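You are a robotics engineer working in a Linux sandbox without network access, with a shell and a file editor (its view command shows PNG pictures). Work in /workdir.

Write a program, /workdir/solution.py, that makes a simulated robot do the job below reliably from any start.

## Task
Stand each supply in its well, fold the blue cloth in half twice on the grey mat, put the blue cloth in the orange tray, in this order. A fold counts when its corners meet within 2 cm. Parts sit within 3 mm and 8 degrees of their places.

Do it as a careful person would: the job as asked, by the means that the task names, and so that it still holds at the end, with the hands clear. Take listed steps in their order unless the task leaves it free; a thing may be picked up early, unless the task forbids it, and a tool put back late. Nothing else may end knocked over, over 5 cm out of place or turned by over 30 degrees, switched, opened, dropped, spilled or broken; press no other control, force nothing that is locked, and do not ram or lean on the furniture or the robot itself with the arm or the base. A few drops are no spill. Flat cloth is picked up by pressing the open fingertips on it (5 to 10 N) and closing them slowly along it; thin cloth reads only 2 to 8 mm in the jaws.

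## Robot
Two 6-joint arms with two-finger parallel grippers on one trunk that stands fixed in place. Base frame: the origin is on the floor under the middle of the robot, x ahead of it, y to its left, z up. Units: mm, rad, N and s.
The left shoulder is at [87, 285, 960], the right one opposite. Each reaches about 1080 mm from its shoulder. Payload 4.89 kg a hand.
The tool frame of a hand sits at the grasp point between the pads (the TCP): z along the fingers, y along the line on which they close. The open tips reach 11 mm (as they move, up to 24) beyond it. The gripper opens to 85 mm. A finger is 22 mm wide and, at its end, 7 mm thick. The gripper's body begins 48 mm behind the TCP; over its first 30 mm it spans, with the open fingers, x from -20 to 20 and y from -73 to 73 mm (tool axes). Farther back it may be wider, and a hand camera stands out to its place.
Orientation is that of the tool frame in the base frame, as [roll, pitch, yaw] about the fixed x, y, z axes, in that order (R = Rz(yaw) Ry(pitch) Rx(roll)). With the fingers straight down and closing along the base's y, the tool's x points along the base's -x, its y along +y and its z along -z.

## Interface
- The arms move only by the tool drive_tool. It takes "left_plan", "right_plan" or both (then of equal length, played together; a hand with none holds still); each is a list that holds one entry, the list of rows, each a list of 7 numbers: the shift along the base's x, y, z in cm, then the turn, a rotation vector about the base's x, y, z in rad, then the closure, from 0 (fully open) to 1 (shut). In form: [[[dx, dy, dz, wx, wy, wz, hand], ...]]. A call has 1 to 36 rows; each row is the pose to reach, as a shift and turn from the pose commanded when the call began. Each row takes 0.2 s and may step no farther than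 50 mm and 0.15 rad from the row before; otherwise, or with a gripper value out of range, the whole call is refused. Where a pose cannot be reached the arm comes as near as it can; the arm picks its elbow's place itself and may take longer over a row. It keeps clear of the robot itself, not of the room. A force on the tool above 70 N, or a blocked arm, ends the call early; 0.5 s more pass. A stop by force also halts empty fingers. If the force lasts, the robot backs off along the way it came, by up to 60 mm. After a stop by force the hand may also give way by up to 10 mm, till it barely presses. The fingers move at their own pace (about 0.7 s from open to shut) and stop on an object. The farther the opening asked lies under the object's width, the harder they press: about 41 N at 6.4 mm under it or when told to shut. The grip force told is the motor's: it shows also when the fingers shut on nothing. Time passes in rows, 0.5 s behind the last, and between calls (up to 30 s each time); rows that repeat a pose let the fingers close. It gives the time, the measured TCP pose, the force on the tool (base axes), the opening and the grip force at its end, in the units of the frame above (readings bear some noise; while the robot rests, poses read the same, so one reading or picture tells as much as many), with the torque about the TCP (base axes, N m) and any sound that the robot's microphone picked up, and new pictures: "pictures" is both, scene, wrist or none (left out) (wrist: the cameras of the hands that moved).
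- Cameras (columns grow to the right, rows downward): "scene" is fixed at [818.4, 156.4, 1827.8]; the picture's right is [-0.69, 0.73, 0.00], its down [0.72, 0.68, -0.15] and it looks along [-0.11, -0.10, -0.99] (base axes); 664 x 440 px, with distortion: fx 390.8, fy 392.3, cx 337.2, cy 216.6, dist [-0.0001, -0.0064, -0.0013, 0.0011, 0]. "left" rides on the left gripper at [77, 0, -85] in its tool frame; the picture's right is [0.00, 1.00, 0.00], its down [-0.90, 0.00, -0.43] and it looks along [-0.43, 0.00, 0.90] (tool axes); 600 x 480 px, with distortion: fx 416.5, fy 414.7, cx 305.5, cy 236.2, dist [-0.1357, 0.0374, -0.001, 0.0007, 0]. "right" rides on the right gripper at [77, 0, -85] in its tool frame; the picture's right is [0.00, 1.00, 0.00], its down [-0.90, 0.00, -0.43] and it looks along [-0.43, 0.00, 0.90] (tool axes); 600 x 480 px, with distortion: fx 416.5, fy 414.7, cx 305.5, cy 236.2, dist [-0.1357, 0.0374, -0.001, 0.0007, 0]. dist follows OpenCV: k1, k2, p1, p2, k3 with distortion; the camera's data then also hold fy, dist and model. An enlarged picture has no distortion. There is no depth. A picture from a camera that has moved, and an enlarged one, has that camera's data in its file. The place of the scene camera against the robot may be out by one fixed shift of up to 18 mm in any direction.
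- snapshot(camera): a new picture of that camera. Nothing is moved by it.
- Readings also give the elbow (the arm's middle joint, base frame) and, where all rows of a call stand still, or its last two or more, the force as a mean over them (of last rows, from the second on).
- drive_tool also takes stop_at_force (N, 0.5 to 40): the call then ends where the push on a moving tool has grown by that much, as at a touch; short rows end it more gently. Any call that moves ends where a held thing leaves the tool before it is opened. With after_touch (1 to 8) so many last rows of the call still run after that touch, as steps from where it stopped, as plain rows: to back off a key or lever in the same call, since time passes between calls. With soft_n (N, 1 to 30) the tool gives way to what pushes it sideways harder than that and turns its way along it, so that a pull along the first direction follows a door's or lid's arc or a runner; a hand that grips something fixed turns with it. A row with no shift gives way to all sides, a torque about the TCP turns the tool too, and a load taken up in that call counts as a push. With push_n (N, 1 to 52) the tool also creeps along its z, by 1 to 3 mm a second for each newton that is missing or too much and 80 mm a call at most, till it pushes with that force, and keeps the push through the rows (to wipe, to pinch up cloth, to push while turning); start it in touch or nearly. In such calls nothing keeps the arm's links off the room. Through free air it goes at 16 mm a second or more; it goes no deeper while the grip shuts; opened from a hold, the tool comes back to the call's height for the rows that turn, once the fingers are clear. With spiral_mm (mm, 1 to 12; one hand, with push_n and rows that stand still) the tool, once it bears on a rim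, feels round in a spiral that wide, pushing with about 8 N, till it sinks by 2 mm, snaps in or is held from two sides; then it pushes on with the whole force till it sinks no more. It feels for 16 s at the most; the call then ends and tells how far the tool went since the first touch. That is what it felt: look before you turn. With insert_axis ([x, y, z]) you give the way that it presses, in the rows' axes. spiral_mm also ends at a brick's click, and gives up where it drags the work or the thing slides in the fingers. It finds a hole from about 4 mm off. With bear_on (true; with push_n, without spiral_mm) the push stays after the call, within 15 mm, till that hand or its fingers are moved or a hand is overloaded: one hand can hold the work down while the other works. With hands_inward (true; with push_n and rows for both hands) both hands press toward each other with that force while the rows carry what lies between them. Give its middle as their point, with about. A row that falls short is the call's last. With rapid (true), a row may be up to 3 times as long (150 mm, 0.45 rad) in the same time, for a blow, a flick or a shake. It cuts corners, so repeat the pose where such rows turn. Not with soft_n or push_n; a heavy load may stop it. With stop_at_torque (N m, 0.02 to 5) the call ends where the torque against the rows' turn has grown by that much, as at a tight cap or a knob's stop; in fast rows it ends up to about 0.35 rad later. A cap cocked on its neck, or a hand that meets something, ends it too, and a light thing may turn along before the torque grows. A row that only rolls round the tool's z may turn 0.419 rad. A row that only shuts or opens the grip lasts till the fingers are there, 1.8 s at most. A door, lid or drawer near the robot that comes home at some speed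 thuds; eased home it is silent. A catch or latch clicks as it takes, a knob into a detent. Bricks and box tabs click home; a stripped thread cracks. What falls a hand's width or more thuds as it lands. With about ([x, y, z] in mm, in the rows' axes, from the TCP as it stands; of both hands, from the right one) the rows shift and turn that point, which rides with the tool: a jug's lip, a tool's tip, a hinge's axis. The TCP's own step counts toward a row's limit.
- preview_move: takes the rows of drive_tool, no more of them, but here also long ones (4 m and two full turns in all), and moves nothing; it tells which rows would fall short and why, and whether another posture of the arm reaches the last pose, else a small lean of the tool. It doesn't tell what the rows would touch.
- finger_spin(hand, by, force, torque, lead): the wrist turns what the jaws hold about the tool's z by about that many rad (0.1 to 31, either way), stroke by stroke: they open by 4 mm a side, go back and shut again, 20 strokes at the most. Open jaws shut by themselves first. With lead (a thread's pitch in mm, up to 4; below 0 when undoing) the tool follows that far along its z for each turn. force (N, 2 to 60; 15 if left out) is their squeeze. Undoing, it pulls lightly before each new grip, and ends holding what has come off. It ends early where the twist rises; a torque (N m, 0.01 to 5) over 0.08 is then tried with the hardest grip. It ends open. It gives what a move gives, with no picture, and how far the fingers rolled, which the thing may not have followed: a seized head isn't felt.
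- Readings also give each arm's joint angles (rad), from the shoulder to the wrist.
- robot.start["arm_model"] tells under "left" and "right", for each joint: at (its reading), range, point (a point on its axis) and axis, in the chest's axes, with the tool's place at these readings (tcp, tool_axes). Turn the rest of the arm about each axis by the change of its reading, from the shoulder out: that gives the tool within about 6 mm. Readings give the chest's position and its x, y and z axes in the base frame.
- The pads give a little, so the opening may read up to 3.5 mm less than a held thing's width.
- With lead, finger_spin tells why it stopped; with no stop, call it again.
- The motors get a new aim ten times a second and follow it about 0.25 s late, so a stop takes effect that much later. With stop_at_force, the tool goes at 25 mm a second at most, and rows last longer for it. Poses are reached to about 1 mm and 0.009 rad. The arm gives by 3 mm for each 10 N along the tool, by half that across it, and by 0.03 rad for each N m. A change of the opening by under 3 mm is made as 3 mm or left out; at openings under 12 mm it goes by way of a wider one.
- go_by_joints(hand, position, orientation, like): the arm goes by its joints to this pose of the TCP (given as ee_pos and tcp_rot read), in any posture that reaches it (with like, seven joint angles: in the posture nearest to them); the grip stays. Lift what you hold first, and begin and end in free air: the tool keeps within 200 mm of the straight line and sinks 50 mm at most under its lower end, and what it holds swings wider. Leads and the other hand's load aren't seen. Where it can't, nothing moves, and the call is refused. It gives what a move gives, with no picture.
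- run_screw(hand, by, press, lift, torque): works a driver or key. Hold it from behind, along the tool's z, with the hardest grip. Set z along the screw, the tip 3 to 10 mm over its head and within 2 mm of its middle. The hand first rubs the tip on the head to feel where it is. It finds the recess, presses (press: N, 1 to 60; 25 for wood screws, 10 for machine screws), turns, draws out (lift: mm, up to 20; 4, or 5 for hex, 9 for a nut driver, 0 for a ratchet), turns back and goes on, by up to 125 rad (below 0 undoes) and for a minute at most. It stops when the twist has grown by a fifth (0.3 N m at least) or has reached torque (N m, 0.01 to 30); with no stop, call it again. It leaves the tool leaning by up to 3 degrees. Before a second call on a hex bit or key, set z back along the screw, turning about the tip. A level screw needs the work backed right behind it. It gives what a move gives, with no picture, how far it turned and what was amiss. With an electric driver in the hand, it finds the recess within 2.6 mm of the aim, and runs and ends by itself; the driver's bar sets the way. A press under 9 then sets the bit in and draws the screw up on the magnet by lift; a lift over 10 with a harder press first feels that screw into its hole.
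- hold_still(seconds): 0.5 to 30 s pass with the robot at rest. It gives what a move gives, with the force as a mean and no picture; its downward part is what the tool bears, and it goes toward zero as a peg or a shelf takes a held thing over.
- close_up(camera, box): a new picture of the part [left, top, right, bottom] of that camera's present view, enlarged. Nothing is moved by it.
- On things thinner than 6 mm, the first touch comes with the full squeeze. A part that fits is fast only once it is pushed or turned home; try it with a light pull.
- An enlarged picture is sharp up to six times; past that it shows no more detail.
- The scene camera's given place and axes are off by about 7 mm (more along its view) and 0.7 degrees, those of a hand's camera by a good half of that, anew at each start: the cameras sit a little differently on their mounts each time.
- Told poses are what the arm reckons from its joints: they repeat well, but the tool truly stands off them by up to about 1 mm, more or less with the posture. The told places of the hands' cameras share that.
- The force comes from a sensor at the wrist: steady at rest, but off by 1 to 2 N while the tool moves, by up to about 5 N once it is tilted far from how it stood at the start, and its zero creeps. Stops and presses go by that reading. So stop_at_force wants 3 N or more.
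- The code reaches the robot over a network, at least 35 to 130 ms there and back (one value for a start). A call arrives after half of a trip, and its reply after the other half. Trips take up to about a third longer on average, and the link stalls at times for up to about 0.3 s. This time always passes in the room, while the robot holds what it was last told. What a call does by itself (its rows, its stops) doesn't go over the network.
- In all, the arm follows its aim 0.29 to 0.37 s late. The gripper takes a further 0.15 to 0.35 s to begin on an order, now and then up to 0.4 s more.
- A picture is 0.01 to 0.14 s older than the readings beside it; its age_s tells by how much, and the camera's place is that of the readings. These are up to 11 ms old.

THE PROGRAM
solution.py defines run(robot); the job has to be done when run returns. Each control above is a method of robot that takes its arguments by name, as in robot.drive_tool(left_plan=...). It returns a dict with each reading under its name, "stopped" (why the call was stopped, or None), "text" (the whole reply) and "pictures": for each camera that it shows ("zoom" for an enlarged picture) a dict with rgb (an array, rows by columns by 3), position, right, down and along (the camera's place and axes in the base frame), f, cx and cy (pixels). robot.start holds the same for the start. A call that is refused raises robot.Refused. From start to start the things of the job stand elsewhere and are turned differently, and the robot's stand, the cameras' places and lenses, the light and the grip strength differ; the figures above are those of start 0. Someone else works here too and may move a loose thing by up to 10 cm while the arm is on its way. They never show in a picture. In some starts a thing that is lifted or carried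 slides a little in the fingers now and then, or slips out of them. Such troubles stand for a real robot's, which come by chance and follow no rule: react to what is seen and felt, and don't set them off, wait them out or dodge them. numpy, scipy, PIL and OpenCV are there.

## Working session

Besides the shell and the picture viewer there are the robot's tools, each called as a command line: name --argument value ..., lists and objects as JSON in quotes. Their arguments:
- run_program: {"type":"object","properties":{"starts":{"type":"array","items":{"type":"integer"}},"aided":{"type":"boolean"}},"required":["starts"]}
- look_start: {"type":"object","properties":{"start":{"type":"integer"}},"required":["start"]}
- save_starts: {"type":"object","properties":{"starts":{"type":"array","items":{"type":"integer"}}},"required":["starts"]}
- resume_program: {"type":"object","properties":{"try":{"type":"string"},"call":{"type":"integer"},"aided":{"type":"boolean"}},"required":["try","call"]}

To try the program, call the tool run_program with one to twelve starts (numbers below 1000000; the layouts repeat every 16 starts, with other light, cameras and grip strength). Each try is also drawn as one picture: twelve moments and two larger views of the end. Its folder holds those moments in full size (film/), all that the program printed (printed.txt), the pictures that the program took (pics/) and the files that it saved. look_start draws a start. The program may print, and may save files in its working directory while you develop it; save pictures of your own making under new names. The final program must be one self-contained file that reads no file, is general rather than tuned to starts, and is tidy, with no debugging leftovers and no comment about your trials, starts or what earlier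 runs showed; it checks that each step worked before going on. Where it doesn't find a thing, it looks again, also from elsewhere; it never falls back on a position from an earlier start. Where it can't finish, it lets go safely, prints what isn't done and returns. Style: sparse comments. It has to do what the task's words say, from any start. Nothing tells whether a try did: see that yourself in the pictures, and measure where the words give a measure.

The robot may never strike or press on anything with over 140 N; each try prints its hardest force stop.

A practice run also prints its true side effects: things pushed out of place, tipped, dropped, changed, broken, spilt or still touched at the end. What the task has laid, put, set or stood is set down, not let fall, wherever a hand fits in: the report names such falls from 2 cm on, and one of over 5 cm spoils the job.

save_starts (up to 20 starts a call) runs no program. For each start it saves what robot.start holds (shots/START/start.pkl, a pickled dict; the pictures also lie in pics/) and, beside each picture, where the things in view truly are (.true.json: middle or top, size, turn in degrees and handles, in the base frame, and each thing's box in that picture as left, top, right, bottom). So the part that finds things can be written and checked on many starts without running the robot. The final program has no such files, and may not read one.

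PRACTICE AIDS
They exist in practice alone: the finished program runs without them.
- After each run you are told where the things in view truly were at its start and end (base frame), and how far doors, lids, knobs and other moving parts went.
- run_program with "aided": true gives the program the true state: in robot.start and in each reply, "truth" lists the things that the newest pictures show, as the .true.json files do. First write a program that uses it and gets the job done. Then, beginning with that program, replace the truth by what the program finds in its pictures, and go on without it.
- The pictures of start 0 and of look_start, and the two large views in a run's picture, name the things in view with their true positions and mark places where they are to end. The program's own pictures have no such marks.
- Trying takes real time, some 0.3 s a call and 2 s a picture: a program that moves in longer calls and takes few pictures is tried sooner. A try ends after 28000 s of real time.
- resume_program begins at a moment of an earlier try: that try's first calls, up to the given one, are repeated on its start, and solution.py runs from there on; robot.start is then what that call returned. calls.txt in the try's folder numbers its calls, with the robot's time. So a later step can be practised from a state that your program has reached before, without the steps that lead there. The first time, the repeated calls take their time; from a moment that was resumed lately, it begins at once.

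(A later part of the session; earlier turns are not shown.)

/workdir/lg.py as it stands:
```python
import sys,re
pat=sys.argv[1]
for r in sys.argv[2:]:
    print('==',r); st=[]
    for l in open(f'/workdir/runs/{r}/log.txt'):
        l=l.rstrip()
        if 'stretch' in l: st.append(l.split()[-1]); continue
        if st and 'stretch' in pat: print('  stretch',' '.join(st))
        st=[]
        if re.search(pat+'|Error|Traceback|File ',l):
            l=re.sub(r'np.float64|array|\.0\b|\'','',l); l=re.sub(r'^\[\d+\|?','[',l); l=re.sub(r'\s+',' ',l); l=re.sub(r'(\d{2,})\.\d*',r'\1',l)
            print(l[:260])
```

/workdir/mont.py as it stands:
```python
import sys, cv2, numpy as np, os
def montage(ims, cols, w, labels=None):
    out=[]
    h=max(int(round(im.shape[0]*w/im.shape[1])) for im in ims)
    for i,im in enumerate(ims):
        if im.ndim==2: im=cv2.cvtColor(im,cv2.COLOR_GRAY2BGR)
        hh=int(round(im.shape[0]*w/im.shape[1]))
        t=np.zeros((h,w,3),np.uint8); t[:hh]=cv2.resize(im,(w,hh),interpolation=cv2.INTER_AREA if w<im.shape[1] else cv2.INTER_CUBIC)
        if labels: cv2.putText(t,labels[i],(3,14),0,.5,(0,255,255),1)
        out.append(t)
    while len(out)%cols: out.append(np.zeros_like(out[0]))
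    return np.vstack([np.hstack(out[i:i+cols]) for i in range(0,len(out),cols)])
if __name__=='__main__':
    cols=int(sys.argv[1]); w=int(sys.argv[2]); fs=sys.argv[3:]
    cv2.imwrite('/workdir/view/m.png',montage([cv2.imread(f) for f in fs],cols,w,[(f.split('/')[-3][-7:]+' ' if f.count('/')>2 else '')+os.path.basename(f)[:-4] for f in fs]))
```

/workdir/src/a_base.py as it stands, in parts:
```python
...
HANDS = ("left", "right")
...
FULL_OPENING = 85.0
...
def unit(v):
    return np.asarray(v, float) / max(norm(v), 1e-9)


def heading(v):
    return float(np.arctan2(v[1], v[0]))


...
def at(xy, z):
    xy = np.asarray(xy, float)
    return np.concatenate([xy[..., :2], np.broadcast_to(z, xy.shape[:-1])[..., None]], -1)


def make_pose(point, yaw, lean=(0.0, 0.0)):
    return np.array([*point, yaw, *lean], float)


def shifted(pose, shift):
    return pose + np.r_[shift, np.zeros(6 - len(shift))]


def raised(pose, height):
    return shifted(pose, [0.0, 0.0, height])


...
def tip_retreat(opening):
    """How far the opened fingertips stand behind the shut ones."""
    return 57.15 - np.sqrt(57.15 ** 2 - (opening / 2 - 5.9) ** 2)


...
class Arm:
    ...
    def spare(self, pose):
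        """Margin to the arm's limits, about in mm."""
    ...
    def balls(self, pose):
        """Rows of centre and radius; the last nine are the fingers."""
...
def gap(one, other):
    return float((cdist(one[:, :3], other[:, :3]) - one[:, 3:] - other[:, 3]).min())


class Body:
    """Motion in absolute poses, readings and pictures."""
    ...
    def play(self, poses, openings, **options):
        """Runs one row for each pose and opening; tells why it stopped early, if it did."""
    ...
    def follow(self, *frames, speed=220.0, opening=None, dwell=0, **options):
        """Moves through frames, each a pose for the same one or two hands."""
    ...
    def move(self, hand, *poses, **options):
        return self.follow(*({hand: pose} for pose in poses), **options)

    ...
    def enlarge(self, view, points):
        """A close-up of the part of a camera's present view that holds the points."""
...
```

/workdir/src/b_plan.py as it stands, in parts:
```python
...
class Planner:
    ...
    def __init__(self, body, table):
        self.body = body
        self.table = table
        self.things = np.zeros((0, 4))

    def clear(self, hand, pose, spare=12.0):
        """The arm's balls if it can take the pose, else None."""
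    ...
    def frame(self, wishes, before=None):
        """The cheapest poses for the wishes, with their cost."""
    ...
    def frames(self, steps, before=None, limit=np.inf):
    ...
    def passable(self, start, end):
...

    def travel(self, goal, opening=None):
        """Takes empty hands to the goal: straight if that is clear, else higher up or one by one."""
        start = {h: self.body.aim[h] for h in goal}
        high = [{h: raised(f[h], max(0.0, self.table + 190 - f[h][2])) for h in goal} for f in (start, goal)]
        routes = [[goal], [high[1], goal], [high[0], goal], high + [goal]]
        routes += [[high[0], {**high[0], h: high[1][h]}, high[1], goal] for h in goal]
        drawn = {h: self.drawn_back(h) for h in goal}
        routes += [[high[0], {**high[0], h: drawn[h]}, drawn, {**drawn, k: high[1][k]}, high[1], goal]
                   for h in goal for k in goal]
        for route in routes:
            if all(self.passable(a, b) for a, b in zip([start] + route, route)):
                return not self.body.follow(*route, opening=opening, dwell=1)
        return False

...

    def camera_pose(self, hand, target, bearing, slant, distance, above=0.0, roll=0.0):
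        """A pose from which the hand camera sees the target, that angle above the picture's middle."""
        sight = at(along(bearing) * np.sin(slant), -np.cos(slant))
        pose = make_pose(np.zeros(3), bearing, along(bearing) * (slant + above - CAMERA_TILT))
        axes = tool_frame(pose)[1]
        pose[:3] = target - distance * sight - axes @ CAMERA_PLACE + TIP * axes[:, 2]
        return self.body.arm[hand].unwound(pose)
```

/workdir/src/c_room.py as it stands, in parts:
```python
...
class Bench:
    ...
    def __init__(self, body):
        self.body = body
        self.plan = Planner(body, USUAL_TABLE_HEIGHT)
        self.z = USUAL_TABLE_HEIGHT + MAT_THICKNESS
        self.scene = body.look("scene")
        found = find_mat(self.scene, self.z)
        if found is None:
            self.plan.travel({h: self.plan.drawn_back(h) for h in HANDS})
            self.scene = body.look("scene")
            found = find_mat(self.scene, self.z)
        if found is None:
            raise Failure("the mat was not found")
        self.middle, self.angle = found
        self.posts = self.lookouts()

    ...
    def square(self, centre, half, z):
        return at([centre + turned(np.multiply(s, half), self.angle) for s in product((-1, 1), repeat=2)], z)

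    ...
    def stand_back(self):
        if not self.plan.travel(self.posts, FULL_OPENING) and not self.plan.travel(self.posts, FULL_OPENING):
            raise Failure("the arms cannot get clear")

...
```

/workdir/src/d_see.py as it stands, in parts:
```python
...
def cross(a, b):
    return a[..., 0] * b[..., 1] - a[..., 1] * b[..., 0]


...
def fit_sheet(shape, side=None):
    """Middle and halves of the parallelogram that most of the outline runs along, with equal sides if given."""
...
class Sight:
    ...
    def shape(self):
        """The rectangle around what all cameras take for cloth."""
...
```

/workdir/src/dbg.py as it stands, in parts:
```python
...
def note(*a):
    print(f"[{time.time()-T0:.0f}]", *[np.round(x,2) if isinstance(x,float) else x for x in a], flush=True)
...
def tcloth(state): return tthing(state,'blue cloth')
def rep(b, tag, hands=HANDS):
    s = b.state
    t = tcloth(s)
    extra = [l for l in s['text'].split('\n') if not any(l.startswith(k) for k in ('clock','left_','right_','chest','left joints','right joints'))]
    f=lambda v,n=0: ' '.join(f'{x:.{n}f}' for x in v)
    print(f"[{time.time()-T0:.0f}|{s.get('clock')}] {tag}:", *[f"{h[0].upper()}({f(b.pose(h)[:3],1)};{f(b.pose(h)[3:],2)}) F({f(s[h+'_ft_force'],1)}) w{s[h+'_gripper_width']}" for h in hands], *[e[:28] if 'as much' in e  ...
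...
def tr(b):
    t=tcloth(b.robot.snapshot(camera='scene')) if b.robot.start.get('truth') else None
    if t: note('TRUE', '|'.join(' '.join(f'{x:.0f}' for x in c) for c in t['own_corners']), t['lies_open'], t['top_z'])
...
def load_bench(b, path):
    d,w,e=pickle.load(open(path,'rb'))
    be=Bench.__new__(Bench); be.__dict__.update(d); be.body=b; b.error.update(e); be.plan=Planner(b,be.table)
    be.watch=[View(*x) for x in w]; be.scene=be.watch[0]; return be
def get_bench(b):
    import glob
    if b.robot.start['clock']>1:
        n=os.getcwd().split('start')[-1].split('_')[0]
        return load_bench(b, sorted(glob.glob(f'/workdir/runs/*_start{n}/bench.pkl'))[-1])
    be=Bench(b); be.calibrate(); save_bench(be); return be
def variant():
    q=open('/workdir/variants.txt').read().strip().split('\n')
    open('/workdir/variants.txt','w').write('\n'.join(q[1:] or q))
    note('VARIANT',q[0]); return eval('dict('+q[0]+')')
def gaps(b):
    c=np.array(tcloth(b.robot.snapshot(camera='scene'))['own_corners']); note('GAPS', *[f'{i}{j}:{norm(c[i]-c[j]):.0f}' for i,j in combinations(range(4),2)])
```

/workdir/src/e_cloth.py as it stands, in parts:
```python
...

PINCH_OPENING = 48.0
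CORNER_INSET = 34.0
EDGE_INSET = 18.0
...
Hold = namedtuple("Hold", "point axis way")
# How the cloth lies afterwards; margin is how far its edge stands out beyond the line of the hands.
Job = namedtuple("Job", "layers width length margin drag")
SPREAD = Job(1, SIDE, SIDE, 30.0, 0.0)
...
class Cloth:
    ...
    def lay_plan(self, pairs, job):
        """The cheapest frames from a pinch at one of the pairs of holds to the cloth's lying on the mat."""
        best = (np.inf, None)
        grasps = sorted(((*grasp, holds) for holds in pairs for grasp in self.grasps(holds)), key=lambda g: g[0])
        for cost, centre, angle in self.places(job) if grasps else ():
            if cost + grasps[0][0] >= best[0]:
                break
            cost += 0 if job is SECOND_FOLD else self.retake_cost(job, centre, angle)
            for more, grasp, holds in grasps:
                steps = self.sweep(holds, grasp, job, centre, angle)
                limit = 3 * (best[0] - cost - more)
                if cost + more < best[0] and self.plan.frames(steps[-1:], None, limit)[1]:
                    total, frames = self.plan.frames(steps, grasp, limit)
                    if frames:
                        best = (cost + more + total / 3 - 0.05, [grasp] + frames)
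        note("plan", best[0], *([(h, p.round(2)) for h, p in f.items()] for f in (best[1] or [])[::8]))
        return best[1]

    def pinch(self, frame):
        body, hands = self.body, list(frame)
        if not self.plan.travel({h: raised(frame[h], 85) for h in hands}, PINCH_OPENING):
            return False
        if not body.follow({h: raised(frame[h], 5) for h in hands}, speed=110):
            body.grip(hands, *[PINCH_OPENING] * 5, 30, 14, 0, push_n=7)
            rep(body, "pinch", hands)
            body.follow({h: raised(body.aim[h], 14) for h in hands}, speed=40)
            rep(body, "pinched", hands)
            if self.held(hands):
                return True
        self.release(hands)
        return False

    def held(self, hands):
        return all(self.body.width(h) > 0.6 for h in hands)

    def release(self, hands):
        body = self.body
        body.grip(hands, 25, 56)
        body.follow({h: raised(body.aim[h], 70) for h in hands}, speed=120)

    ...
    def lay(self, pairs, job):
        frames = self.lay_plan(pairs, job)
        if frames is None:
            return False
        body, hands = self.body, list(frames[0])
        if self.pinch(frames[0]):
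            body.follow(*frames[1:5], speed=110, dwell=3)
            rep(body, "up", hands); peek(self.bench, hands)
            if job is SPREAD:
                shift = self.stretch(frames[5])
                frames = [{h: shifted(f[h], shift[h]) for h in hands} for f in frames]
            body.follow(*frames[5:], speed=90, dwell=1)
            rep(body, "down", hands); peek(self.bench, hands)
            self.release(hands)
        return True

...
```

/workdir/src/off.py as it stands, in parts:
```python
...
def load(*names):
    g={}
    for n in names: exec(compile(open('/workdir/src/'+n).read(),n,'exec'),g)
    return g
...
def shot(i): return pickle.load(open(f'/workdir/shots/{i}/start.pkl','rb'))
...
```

View /workdir/view/m.png

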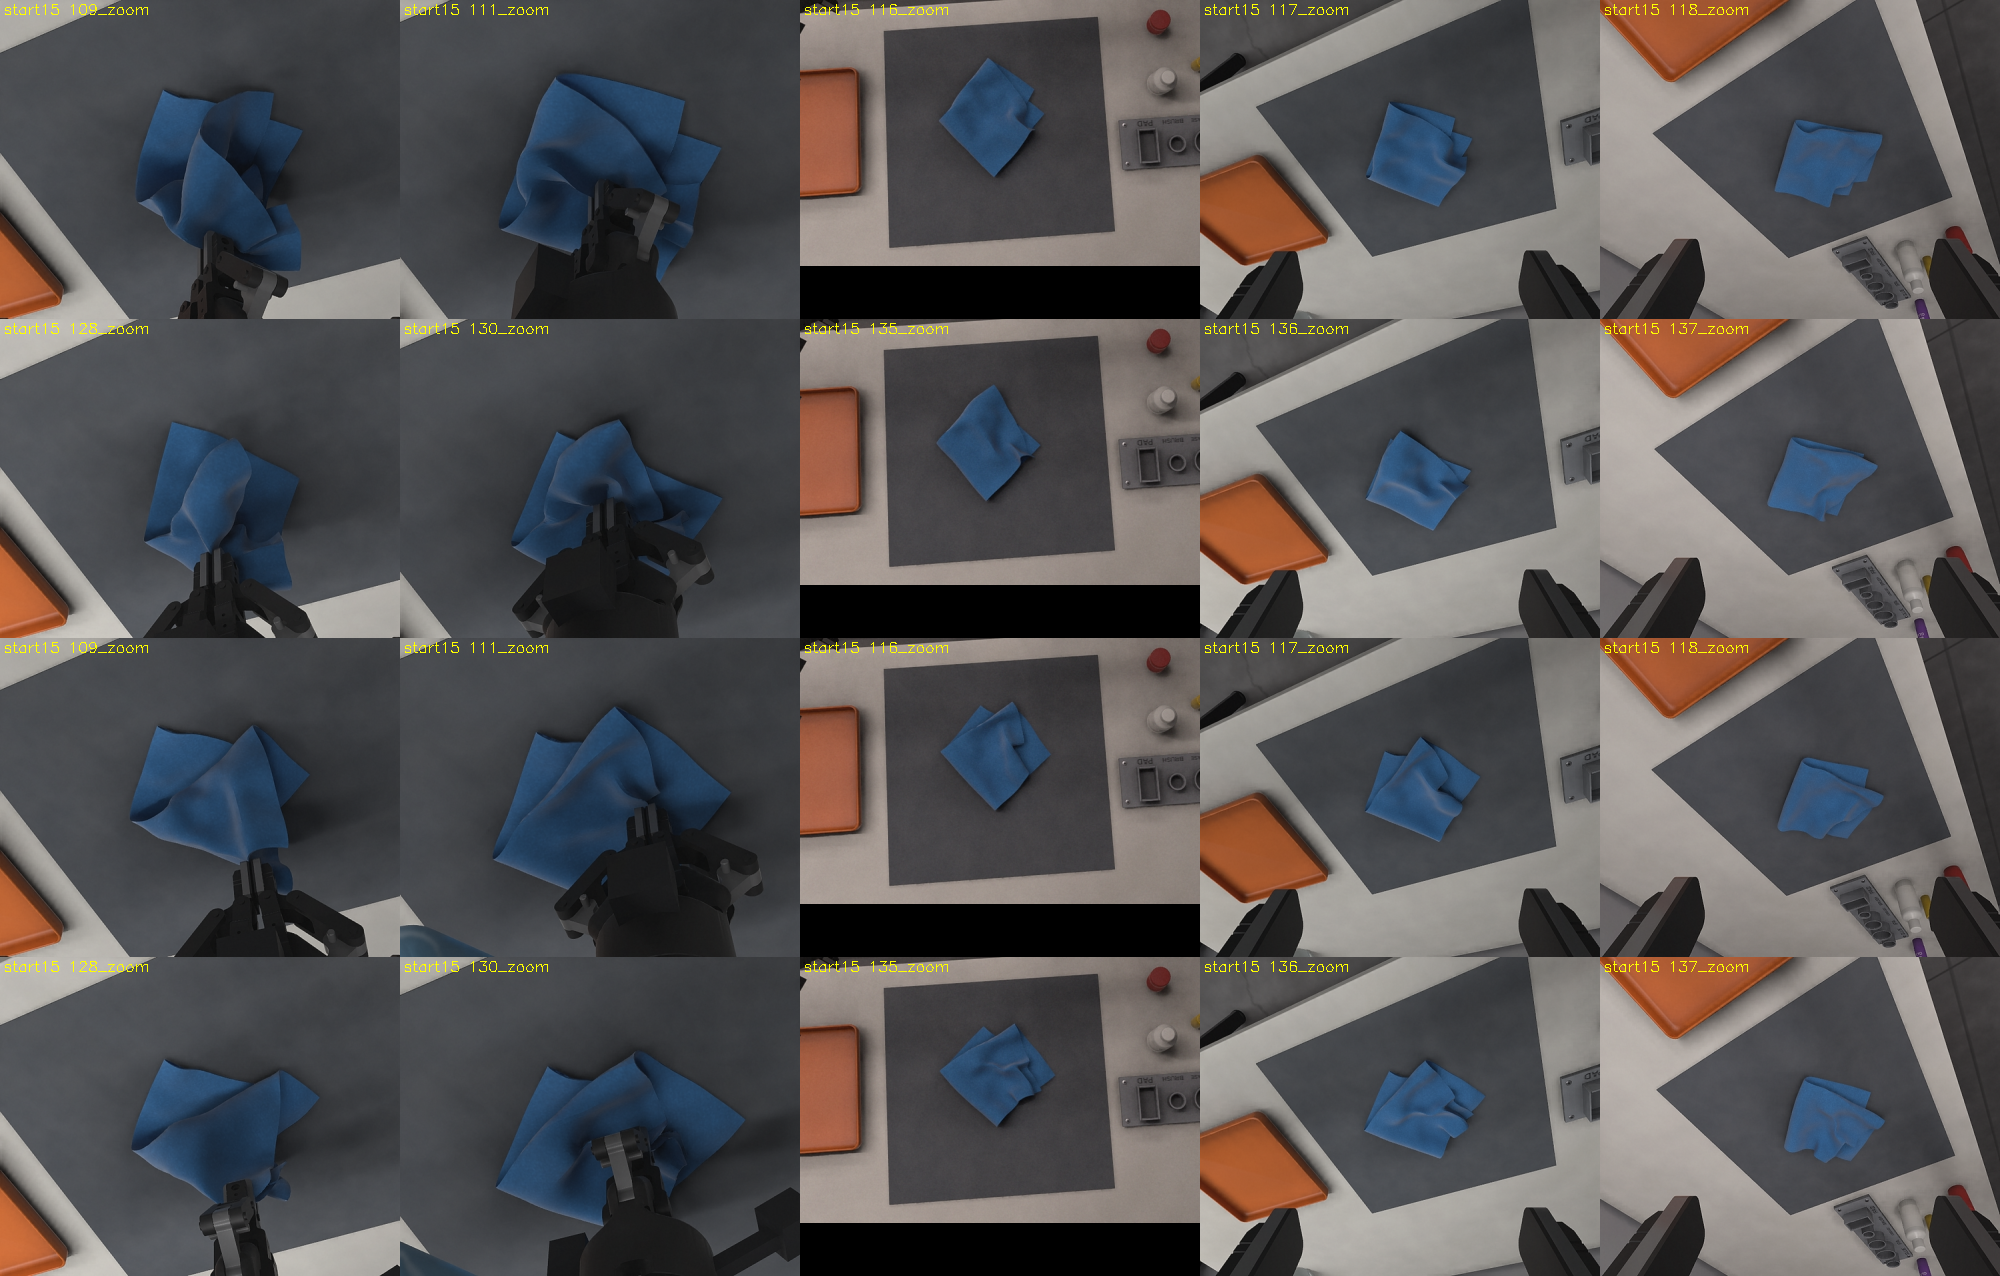

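```bash
cd /workdir && sed -i 's/cost += 0 if job is SECOND_FOLD else/cost += 0 if job.layers == 4 else/' src/e_cloth.py && cat > src/exp.py <<'E'

def run(robot):
    b = Body(robot)
    be = get_bench(b)
    c = Cloth(be); V=variant()
    global peek, PINCH_OPENING
    def peek(be,hands):
        b.look('right'); p=b.aim['right']; b.enlarge(be.watch[1],be.square(p[:2],130,p[2]-40))
    def look():
        s = c.look(); sh = s.shape(); tr(b); gaps(b)
        return sh
    og=c.grasps; c.grasps=lambda h:[g for g in og(h) if 'right' in g[1]]
    sh = look()
    for kind,ins,op in V['seq']:
        PINCH_OPENING=op
        m,(u,v) = fit_sheet(sh)
        k=np.array(tcloth(robot.snapshot(camera='scene'))['own_corners']).mean(0)[:2]-m
        u=u*np.sign(u@k); v=v*np.sign(v@k)
        if cross(v,u)<0: u,v=v,u
        d={'a':u,'e':u+v,'k':-u-v}[kind]
        L=125. if kind=='a' else 177.
        c.lay([[Hold(m-d+unit(d)*ins,heading(d),heading(d)-np.pi/2)]], Job(4,L,L,20.,50.))
        sh = look()
E
printf "seq=[('a',8,60),('a',12,70)]\nseq=[('e',12,66),('k',42,72)]\n" > variants.txt
./build.sh a_base.py b_plan.py c_room.py d_see.py e_cloth.py dbg.py exp.py logwrap.py
```

```text
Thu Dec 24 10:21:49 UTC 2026
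```

resume_program --try "015_start15" --call 74 --aided true

```text
start 15: the program ran to its end; ended at 189 s after 44 calls; force stops 0; side effects: none; picture: runs/018_start15/film.png
truly, at the start (base frame, mm): glue stick middle [806.0, 561.0, 784.0], turned 32.0 degrees; small alcohol bottle middle [760.0, 321.0, 792.0], turned 116.0 degrees; grease pot middle [662.0, 326.0, 768.0], turned -140.0 degrees; dust brush middle [734.0, 387.0, 779.0], turned -81.0 degrees; scouring block middle [724.0, 594.0, 770.0], turned 3.0 degrees; blue cloth middle [800.0, 70.0, 760.0], its own corners [[870.0, 169.0, 743.0], [819.0, 89.0, 743.0], [870.0, -8.0, 743.0], [696.0, 70.0, 743.0]], 34% lying open; grey mat top [815.0, 50.0, 742.0], turned -90.0 degrees; care tray top [800.0, -270.0, 744.0], turned -90.0 degrees
truly, at the end (base frame, mm): glue stick middle [806.0, 561.0, 784.0], turned 32.0 degrees; small alcohol bottle middle [760.0, 321.0, 792.0], turned 116.0 degrees; grease pot middle [662.0, 326.0, 768.0], turned -140.0 degrees; dust brush middle [734.0, 387.0, 779.0], turned -81.0 degrees; scouring block middle [724.0, 594.0, 770.0], turned 3.0 degrees; blue cloth middle [782.0, 65.0, 751.0], its own corners [[779.0, -17.0, 743.0], [781.0, -17.0, 744.0], [730.0, -7.0, 747.0], [793.0, -6.0, 743.0]], 27% lying open; grey mat top [815.0, 50.0, 742.0], turned -90.0 degrees; care tray top [800.0, -270.0, 744.0], turned -90.0 degrees; orange tray middle [800.0, -270.0, 751.0], turned -90.0 degrees
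```

resume_program --try "015_start15" --call 74 --aided true

```text
start 15: the program ran to its end; ended at 160 s after 21 calls; force stops 0; side effects: none; picture: runs/019_start15/film.png
truly, at the start (base frame, mm): glue stick middle [806.0, 561.0, 784.0], turned 32.0 degrees; small alcohol bottle middle [760.0, 321.0, 792.0], turned 116.0 degrees; grease pot middle [662.0, 326.0, 768.0], turned -140.0 degrees; dust brush middle [734.0, 387.0, 779.0], turned -81.0 degrees; scouring block middle [724.0, 594.0, 770.0], turned 3.0 degrees; blue cloth middle [800.0, 70.0, 760.0], its own corners [[870.0, 169.0, 743.0], [819.0, 89.0, 743.0], [870.0, -8.0, 743.0], [696.0, 70.0, 743.0]], 34% lying open; grey mat top [815.0, 50.0, 742.0], turned -90.0 degrees; care tray top [800.0, -270.0, 744.0], turned -90.0 degrees
truly, at the end (base frame, mm): glue stick middle [806.0, 561.0, 784.0], turned 32.0 degrees; small alcohol bottle middle [760.0, 321.0, 792.0], turned 116.0 degrees; grease pot middle [662.0, 326.0, 768.0], turned -140.0 degrees; dust brush middle [734.0, 387.0, 779.0], turned -81.0 degrees; scouring block middle [724.0, 594.0, 770.0], turned 3.0 degrees; blue cloth middle [790.0, 56.0, 749.0], its own corners [[857.0, 19.0, 743.0], [878.0, 33.0, 744.0], [864.0, 1.0, 743.0], [823.0, -14.0, 744.0]], 30% lying open; grey mat top [815.0, 50.0, 742.0], turned -90.0 degrees; care tray top [800.0, -270.0, 744.0], turned -90.0 degrees; orange tray middle [800.0, -270.0, 751.0], turned -90.0 degrees
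Traceback (most recent call last):
  File "solution.py", line 1009, in run
    _run(robot)
    ~~~~^^^^^^^
  File "solution.py", line 1000, in run
    sh = look()
  File "solution.py", line 987, in look
    s = c.look(); sh = s.shape(); tr(b); gaps(b)
  File "solution.py", line 764, in look
    bench.stand_back()
    ~~~~~~~~~~~~~~~~^^
  File "solution.py", line 555, in stand_back
    raise Failure("the arms cannot get clear")
<run_path>.Failure: the arms cannot get clear
```

```bash
cd /workdir; python3 lg.py 'pinch:|up:|down|TRUE|GAPS|VAR' 01{8,9}_start15;  python3 mont.py 7 285 $(ls runs/018_start15/pics/*.png | grep -v scene | tail -n +4) $(ls runs/019_start15/pics/*.png | grep -v scene | tail -n +4)
```

```text
== 018_start15
[] VARIANT seq=[(a,8,60),(a,12,70)]
[] TRUE 796 129 743|795 131 744|806 139 746|803 119 743 0.28 767
[] GAPS 01:2 02:14 03:12 12:14 13:14 23:20
[140] pinch: R(834 6.6 744;0.77 0.00 0.01) F(-1.4 -1 7.2) w3.1 (801 121 743|800 123 744|818 119 748|810 112 743, 0.25, 771)
[148] up: R(883 -39 877;-2.36 0.07 0.07) F(-0.1 -0.1 -0.1) w3.1 (857 -54 756|864 -62 759|843 -91 783|864 -47 758, 0.11, 903)
[152] down: R(768 76 752;-2.36 0.01 0.00) F(0.1 -0.7 1.2) w3.1 (817 -33 743|817 -37 745|777 -42 743|828 -10 743, 0.26, 778)
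[] TRUE 817 -33 743|817 -37 745|776 -43 743|828 -10 743 0.28 773
[] GAPS 01:4 02:42 03:25 12:41 13:29 23:62
[174] pinch: R(768 67 744;0.73 0.01 0.00) F(0.6 0.6 7.1) w7.7 (790 -16 743|789 -18 744|744 -11 743|805 4 743, 0.21, 782)
[179] up: R(883 -39 878;0.79 0.06 0.06) F(-0.1 0.3 0) w6.3 (849 -64 799|858 -76 800|872 -114 842|854 -59 797, 0.11, 917)
[183] down: R(768 75 753;0.79 -0.00 0.00) F(0.6 0.1 1.6) w6.3 (775 -12 743|777 -13 744|746 -6 762|790 -3 743, 0.19, 790)
[] TRUE 779 -17 743|781 -17 744|730 -7 747|793 -6 743 0.27 772
[] GAPS 01:2 02:50 03:18 12:52 13:16 23:63
== 019_start15
[] VARIANT seq=[(e,12,66),(k,42,72)]
[] TRUE 796 129 743|795 131 744|806 139 746|803 119 743 0.28 767
[] GAPS 01:2 02:14 03:12 12:14 13:14 23:20
[141] pinch: R(790 -30 748;3.08 0.00 -0.00) F(-0.3 2.3 10) w3.8 (791 106 743|787 105 744|792 103 746|799 97 743, 0.25, 775)
[149] up: R(901 -59 927;0.79 0.17 -0.03) F(-0.6 0.1 -0.3) w2.8 (939 -50 797|940 -30 792|938 -70 791|886 -62 789, 0.13, 945)
[154] down: R(750 93 752;0.79 0.07 0.06) F(1.1 -1.2 4.2) w3.1 (855 20 743|876 33 745|857 5 745|821 -14 744, 0.29, 769)
Traceback (most recent call last):
 File "solution.py", line 1009, in run
 File "solution.py", line 1000, in run
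 File "solution.py", line 987, in look
 File "solution.py", line 764, in look
 File "solution.py", line 555, in stand_back
```

View /workdir/view/m.png

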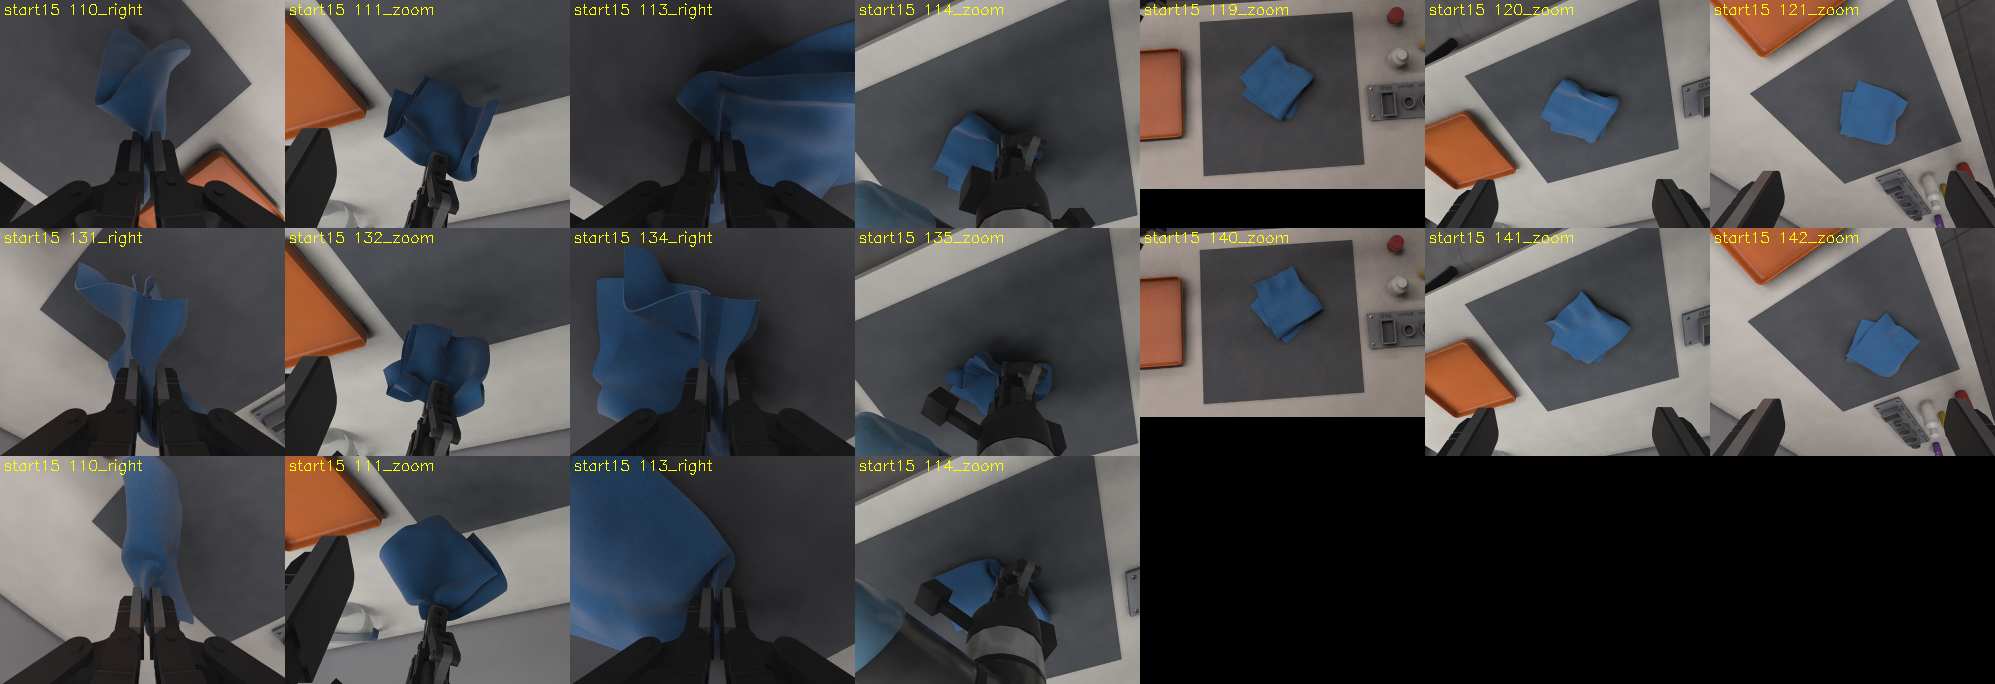

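```bash
cd /workdir
cat > /tmp/t.py <<'E'
import sys; sys.path.insert(0,'/workdir/src')
from off import *
g=load('a_base.py','b_plan.py','c_room.py','d_see.py','e_cloth.py','dbg.py'); globals().update(g)
class R: pass
r=R(); r.start=shot(15); b=Body(r); be=load_bench(b,'/workdir/runs/011_start15/bench.pkl')
print(be.posts)
b.aim=dict(be.posts); b.aim['right']=np.array([750,93,822,.79,.07,.06])
for z in (0,30,60,110): print(gap(b.arm['left'].balls(b.aim['left']), b.arm['right'].balls(raised(b.aim['right'],z))))
for t in np.linspace(0,1,8):
    p=b.aim['right']*(1-t)+t*be.posts['right']; print(gap(b.arm['left'].balls(b.aim['left']), b.arm['right'].balls(p)), b.arm['right'].spare(p), be.plan.clear('right',p,4) is None)
E
python3 /tmp/t.py; tail -5 runs/019_start15/calls.txt; tail -22 runs/019_start15/log.txt | head -3 | cut -c1-400
```

```text
{'left': array([ 638.41 ,   96.908, 1056.805,   -0.382,    0.255,   -0.103]), 'right': array([ 714.991, -126.869, 1056.805,    1.042,    0.139,    0.237])}
-3.6439689974930474
-12.8056399108453
-24.372815862928228
-12.956043479640613
-3.6439689974930474 82.33828844293339 False
8.807568387384023 104.68857078932626 False
29.812158966701162 124.30437641835931 False
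62.95747961632401 140.96952410762685 False
87.00496350200171 154.47933528075953 False
104.96529211140816 164.650641080073 False
121.08941736696204 171.33208737347377 False
147.96408315271677 174.41349104910785 False
91 154.4 s close_up
92 157.0 s drive_tool
93 158.0 s drive_tool
94 159.5 s drive_tool
95 160.4 s drive_tool
[0] VARIANT seq=[('e',12,66),('k',42,72)]
[6] TRUE 796 129 743|795 131 744|806 139 746|803 119 743 0.28 767.0
[7] GAPS 01:2 02:14 03:12 12:14 13:14 23:20
```

```bash
cd /workdir && python3 - <<'E'
s=open('/workdir/src/b_plan.py').read()
a=s.index('    def travel('); b=s.index('    def camera_pose(')
s=s[:a]+'''    def routes(self, start, goal):
        high = [{h: raised(f[h], max(0.0, self.table + 190 - f[h][2])) for h in goal} for f in (start, goal)]
        drawn = {h: self.drawn_back(h) for h in goal}
        yield from ([], high[1:], high[:1], high)
        for h, k in product(goal, repeat=2):
            yield [high[0], {**high[0], h: high[1][h]}, high[1]]
            yield [high[0], {**high[0], h: drawn[h]}, drawn, {**drawn, k: high[1][k]}, high[1]]
        for _ in range(150):
            yield [{h: f[h] + (drawn[h] - f[h]) * self.random.random(6) * self.random.random() for h in goal} for f in high]

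    def travel(self, goal, opening=None):
        """Takes empty hands to the goal: straight if that is clear, else higher up or by a detour."""
        body = self.body
        for _ in range(3):
            start = {h: body.aim[h] for h in goal}
            for route in self.routes(start, goal):
                if all(self.passable(a, b) for a, b in zip([start] + route, route + [goal])):
                    if not body.follow(*route, goal, opening=opening, dwell=1):
                        return True
                    break
            note("TRAVEL TROUBLE", body.state["text"][:200], start, goal)
            for hand in goal:
                body.move(hand, shifted(body.aim[hand], at(50 * unit((self.drawn_back(hand) - body.aim[hand])[:2]), 25)))
        return False

    def drawn_back(self, hand):
        return make_pose(self.body.arm[hand].base + [430.0, 0.0, 80.0], 0.0)

    def park(self, hands=HANDS):
        return self.travel({h: self.drawn_back(h) for h in hands})

'''+s[b:]
s=s.replace("        self.things = np.zeros((0, 4))\n","        self.things = np.zeros((0, 4))\n        self.random = np.random.default_rng(0)\n")
open('/workdir/src/b_plan.py','w').write(s)
s=open('/workdir/src/c_room.py').read()
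s=s.replace("self.plan.travel({h: self.plan.drawn_back(h) for h in HANDS})","self.plan.park()").replace(" and not self.plan.travel(self.posts, FULL_OPENING):",":")
open('/workdir/src/c_room.py','w').write(s)
s=open('/workdir/src/e_cloth.py').read()
a=s.index('    def pinch('); b=s.index('    def held(')
s=s[:a]+'''    def pinch(self, frame, opening, push):
        """Presses the open fingertips down and closes them along the surface."""
        body, hands = self.body, list(frame)
        if not self.plan.travel({h: raised(frame[h], 80) for h in hands}, opening):
            return False
        if not body.follow({h: raised(frame[h], 6 - tip_retreat(opening)) for h in hands}, speed=110):
            openings = [opening] * 5 + list(np.linspace(opening, 0, int(opening / 14) + 1)[1:])
            poses = {h: [raised(body.aim[h], tip_retreat(opening) - tip_retreat(max(o, 44))) for o in openings] for h in hands}
            body.play(poses, {h: openings for h in hands}, push_n=push)
            rep(body, "pinch", hands)
            body.follow({h: raised(body.aim[h], 14) for h in hands}, speed=40)
            if self.held(hands):
                return True
        self.release(hands)
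        return False

'''+s[b:]
s=s.replace("self.pinch(frames[0]):","self.pinch(frames[0], job.opening, job.push):").replace('"layers width length margin drag")','"layers width length margin drag opening push", defaults=(48.0, 7.0))').replace("PINCH_OPENING = 48.0\n","")
open('/workdir/src/e_cloth.py','w').write(s)
E
cat > src/exp.py <<'E'

def run(robot):
    b = Body(robot)
    be = get_bench(b)
    c = Cloth(be); V=variant()
    global peek
    def peek(be,hands):
        b.look('right'); p=b.aim['right']; b.enlarge(be.scene,be.square(p[:2],130,p[2]-40))
    def look():
        s = c.look(); sh = s.shape(); tr(b); gaps(b)
        return sh
    og=c.grasps; c.grasps=lambda h:[g for g in og(h) if 'right' in g[1]]
    sh = look()
    for kind,ins,op in V['seq']:
        be.plan.park(['left'])
        m,(u,v) = fit_sheet(sh)
        k=np.array(tcloth(robot.snapshot(camera='scene'))['own_corners']).mean(0)[:2]-m
        u=u*np.sign(u@k); v=v*np.sign(v@k)
        d={'x':-u-v,'c':u+v}[kind]
        c.lay([[Hold(m-d+unit(d)*ins,heading(d)+np.pi/2,heading(d)-np.pi/2)]], Job(4,177.,177.,ins,30.,op,4.))
        sh = look()
E
printf "seq=[('x',28,82),('x',28,82)]\nseq=[('c',28,82),('c',28,82)]\n" > variants.txt
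./build.sh a_base.py b_plan.py c_room.py d_see.py e_cloth.py dbg.py exp.py logwrap.py
```

```text
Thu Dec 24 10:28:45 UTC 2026
```

resume_program --try "015_start15" --call 74 --aided true

```text
start 15: the program ran to its end; ended at 198 s after 46 calls; force stops 0; side effects: none; picture: runs/020_start15/film.png
truly, at the start (base frame, mm): glue stick middle [806.0, 561.0, 784.0], turned 32.0 degrees; small alcohol bottle middle [760.0, 321.0, 792.0], turned 116.0 degrees; grease pot middle [662.0, 326.0, 768.0], turned -140.0 degrees; dust brush middle [734.0, 387.0, 779.0], turned -81.0 degrees; scouring block middle [724.0, 594.0, 770.0], turned 3.0 degrees; blue cloth middle [800.0, 70.0, 760.0], its own corners [[870.0, 169.0, 743.0], [819.0, 89.0, 743.0], [870.0, -8.0, 743.0], [696.0, 70.0, 743.0]], 34% lying open; grey mat top [815.0, 50.0, 742.0], turned -90.0 degrees; care tray top [800.0, -270.0, 744.0], turned -90.0 degrees
truly, at the end (base frame, mm): glue stick middle [806.0, 561.0, 784.0], turned 32.0 degrees; small alcohol bottle middle [760.0, 321.0, 792.0], turned 116.0 degrees; grease pot middle [662.0, 326.0, 768.0], turned -140.0 degrees; dust brush middle [734.0, 387.0, 779.0], turned -81.0 degrees; scouring block middle [724.0, 594.0, 770.0], turned 3.0 degrees; blue cloth middle [791.0, 63.0, 763.0], its own corners [[738.0, 113.0, 758.0], [719.0, 117.0, 763.0], [710.0, 142.0, 768.0], [867.0, 1.0, 744.0]], 22% lying open; grey mat top [815.0, 50.0, 742.0], turned -90.0 degrees; care tray top [800.0, -270.0, 744.0], turned -90.0 degrees; orange tray middle [800.0, -270.0, 751.0], turned -90.0 degrees
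```

resume_program --try "015_start15" --call 74 --aided true

```text
start 15: the program ran to its end; ended at 198 s after 46 calls; force stops 0; side effects: none; picture: runs/021_start15/film.png
truly, at the start (base frame, mm): glue stick middle [806.0, 561.0, 784.0], turned 32.0 degrees; small alcohol bottle middle [760.0, 321.0, 792.0], turned 116.0 degrees; grease pot middle [662.0, 326.0, 768.0], turned -140.0 degrees; dust brush middle [734.0, 387.0, 779.0], turned -81.0 degrees; scouring block middle [724.0, 594.0, 770.0], turned 3.0 degrees; blue cloth middle [800.0, 70.0, 760.0], its own corners [[870.0, 169.0, 743.0], [819.0, 89.0, 743.0], [870.0, -8.0, 743.0], [696.0, 70.0, 743.0]], 34% lying open; grey mat top [815.0, 50.0, 742.0], turned -90.0 degrees; care tray top [800.0, -270.0, 744.0], turned -90.0 degrees
truly, at the end (base frame, mm): glue stick middle [806.0, 561.0, 784.0], turned 32.0 degrees; small alcohol bottle middle [760.0, 321.0, 792.0], turned 116.0 degrees; grease pot middle [662.0, 326.0, 768.0], turned -140.0 degrees; dust brush middle [734.0, 387.0, 779.0], turned -81.0 degrees; scouring block middle [724.0, 594.0, 770.0], turned 3.0 degrees; blue cloth middle [788.0, 51.0, 756.0], its own corners [[836.0, -10.0, 745.0], [841.0, -11.0, 747.0], [820.0, -17.0, 746.0], [839.0, -12.0, 743.0]], 22% lying open; grey mat top [815.0, 50.0, 742.0], turned -90.0 degrees; care tray top [800.0, -270.0, 744.0], turned -90.0 degrees; orange tray middle [800.0, -270.0, 751.0], turned -90.0 degrees
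```

```bash
cd /workdir; python3 lg.py 'pinch:|up:|down|TRUE|GAPS|VAR|TRAV' 02{0,1}_start15;  python3 mont.py 7 285 $(ls runs/020_start15/pics/*.png | grep -v scene | tail -n +4) $(ls runs/021_start15/pics/*.png | grep -v scene | tail -n +4)
```

```text
== 020_start15
[] VARIANT seq=[(x,28,82),(x,28,82)]
[] TRUE 796 129 743|795 131 744|806 139 746|803 119 743 0.28 767
[] GAPS 01:2 02:14 03:12 12:14 13:14 23:20
[147] pinch: R(800 108 742;1.50 -0.00 -0.00) F(-0.9 0.2 3.5) w6.6 (800 118 745|802 124 755|806 141 770|797 118 743, 0.22, 782)
[153] up: R(889 -46 926;2.35 0.09 0.10) F(-0.5 0 -0.4) w6.3 (883 -40 929|879 -36 939|863 -26 954|907 -25 765, 0.15, 962)
[158] down: R(755 88 753;2.36 -0.00 0.00) F(0.3 -0.4 -0.1) w6.3 (749 94 756|746 99 766|731 111 781|843 44 743, 0.22, 790)
[] TRUE 758 99 743|746 103 751|734 118 752|844 44 743 0.26 788
[] GAPS 01:15 02:32 03:102 12:19 13:115 23:133
[181] pinch: R(770 63 744;2.35 0.00 0.00) F(-1.1 -1 3.6) w7.7 (751 86 755|737 96 770|729 117 778|837 47 743, 0.18, 791)
[187] up: R(889 -46 926;2.35 0.09 0.10) F(-0.6 0.3 0) w7.7 (869 -24 937|853 -17 952|843 4 960|969 -61 820, 0.16, 972)
[191] down: R(755 88 752;2.36 -0.00 -0.00) F(0.1 -0.3 0.5) w7.7 (736 111 764|722 121 779|713 142 786|867 1 744, 0.19, 801)
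[] TRUE 738 113 758|719 117 763|710 142 768|867 1 744 0.22 795
[] GAPS 01:20 02:42 03:171 12:27 13:189 23:212
== 021_start15
[] VARIANT seq=[(c,28,82),(c,28,82)]
[] TRUE 796 129 743|795 131 744|806 139 746|803 119 743 0.28 767
[] GAPS 01:2 02:14 03:12 12:14 13:14 23:20
[147] pinch: R(791 -15 741;1.50 -0.00 0.00) F(-1 -0.5 5) w5.6 (795 123 743|794 124 744|805 130 744|805 115 743, 0.21, 778)
[155] up: R(890 -46 928;-0.79 0.10 0.09) F(-1.1 0.2 0.1) w3.5 (934 -67 830|937 -69 831|934 -90 839|915 -67 823, 0.11, 960)
[159] down: R(756 88 754;-0.78 0.01 0.00) F(0 -0.4 0) w3.5 (863 6 743|868 4 745|852 -10 745|847 -2 743, 0.2, 786)
[] TRUE 864 4 744|869 2 747|853 -11 748|848 -3 744 0.26 771
[] GAPS 01:6 02:19 03:17 12:21 13:22 23:10
[180] pinch: R(756 88 742;2.40 -0.00 0.01) F(-0.6 0.5 4.3) w5.2 (859 5 744|858 3 746|838 -8 746|842 -1 743, 0.18, 782)
[186] up: R(890 -46 926;2.35 0.10 0.09) F(0.1 0.6 0.6) w4.9 (936 -106 854|940 -109 860|924 -127 880|937 -106 841, 0.13, 964)
[191] down: R(756 88 753;2.35 0.00 -0.00) F(0.2 0.4 0.1) w4.9 (834 -9 745|840 -10 747|817 -15 746|838 -12 743, 0.17, 794)
[] TRUE 836 -10 745|841 -11 747|820 -17 746|839 -12 743 0.22 783
[] GAPS 01:5 02:17 03:4 12:22 13:5 23:20
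```

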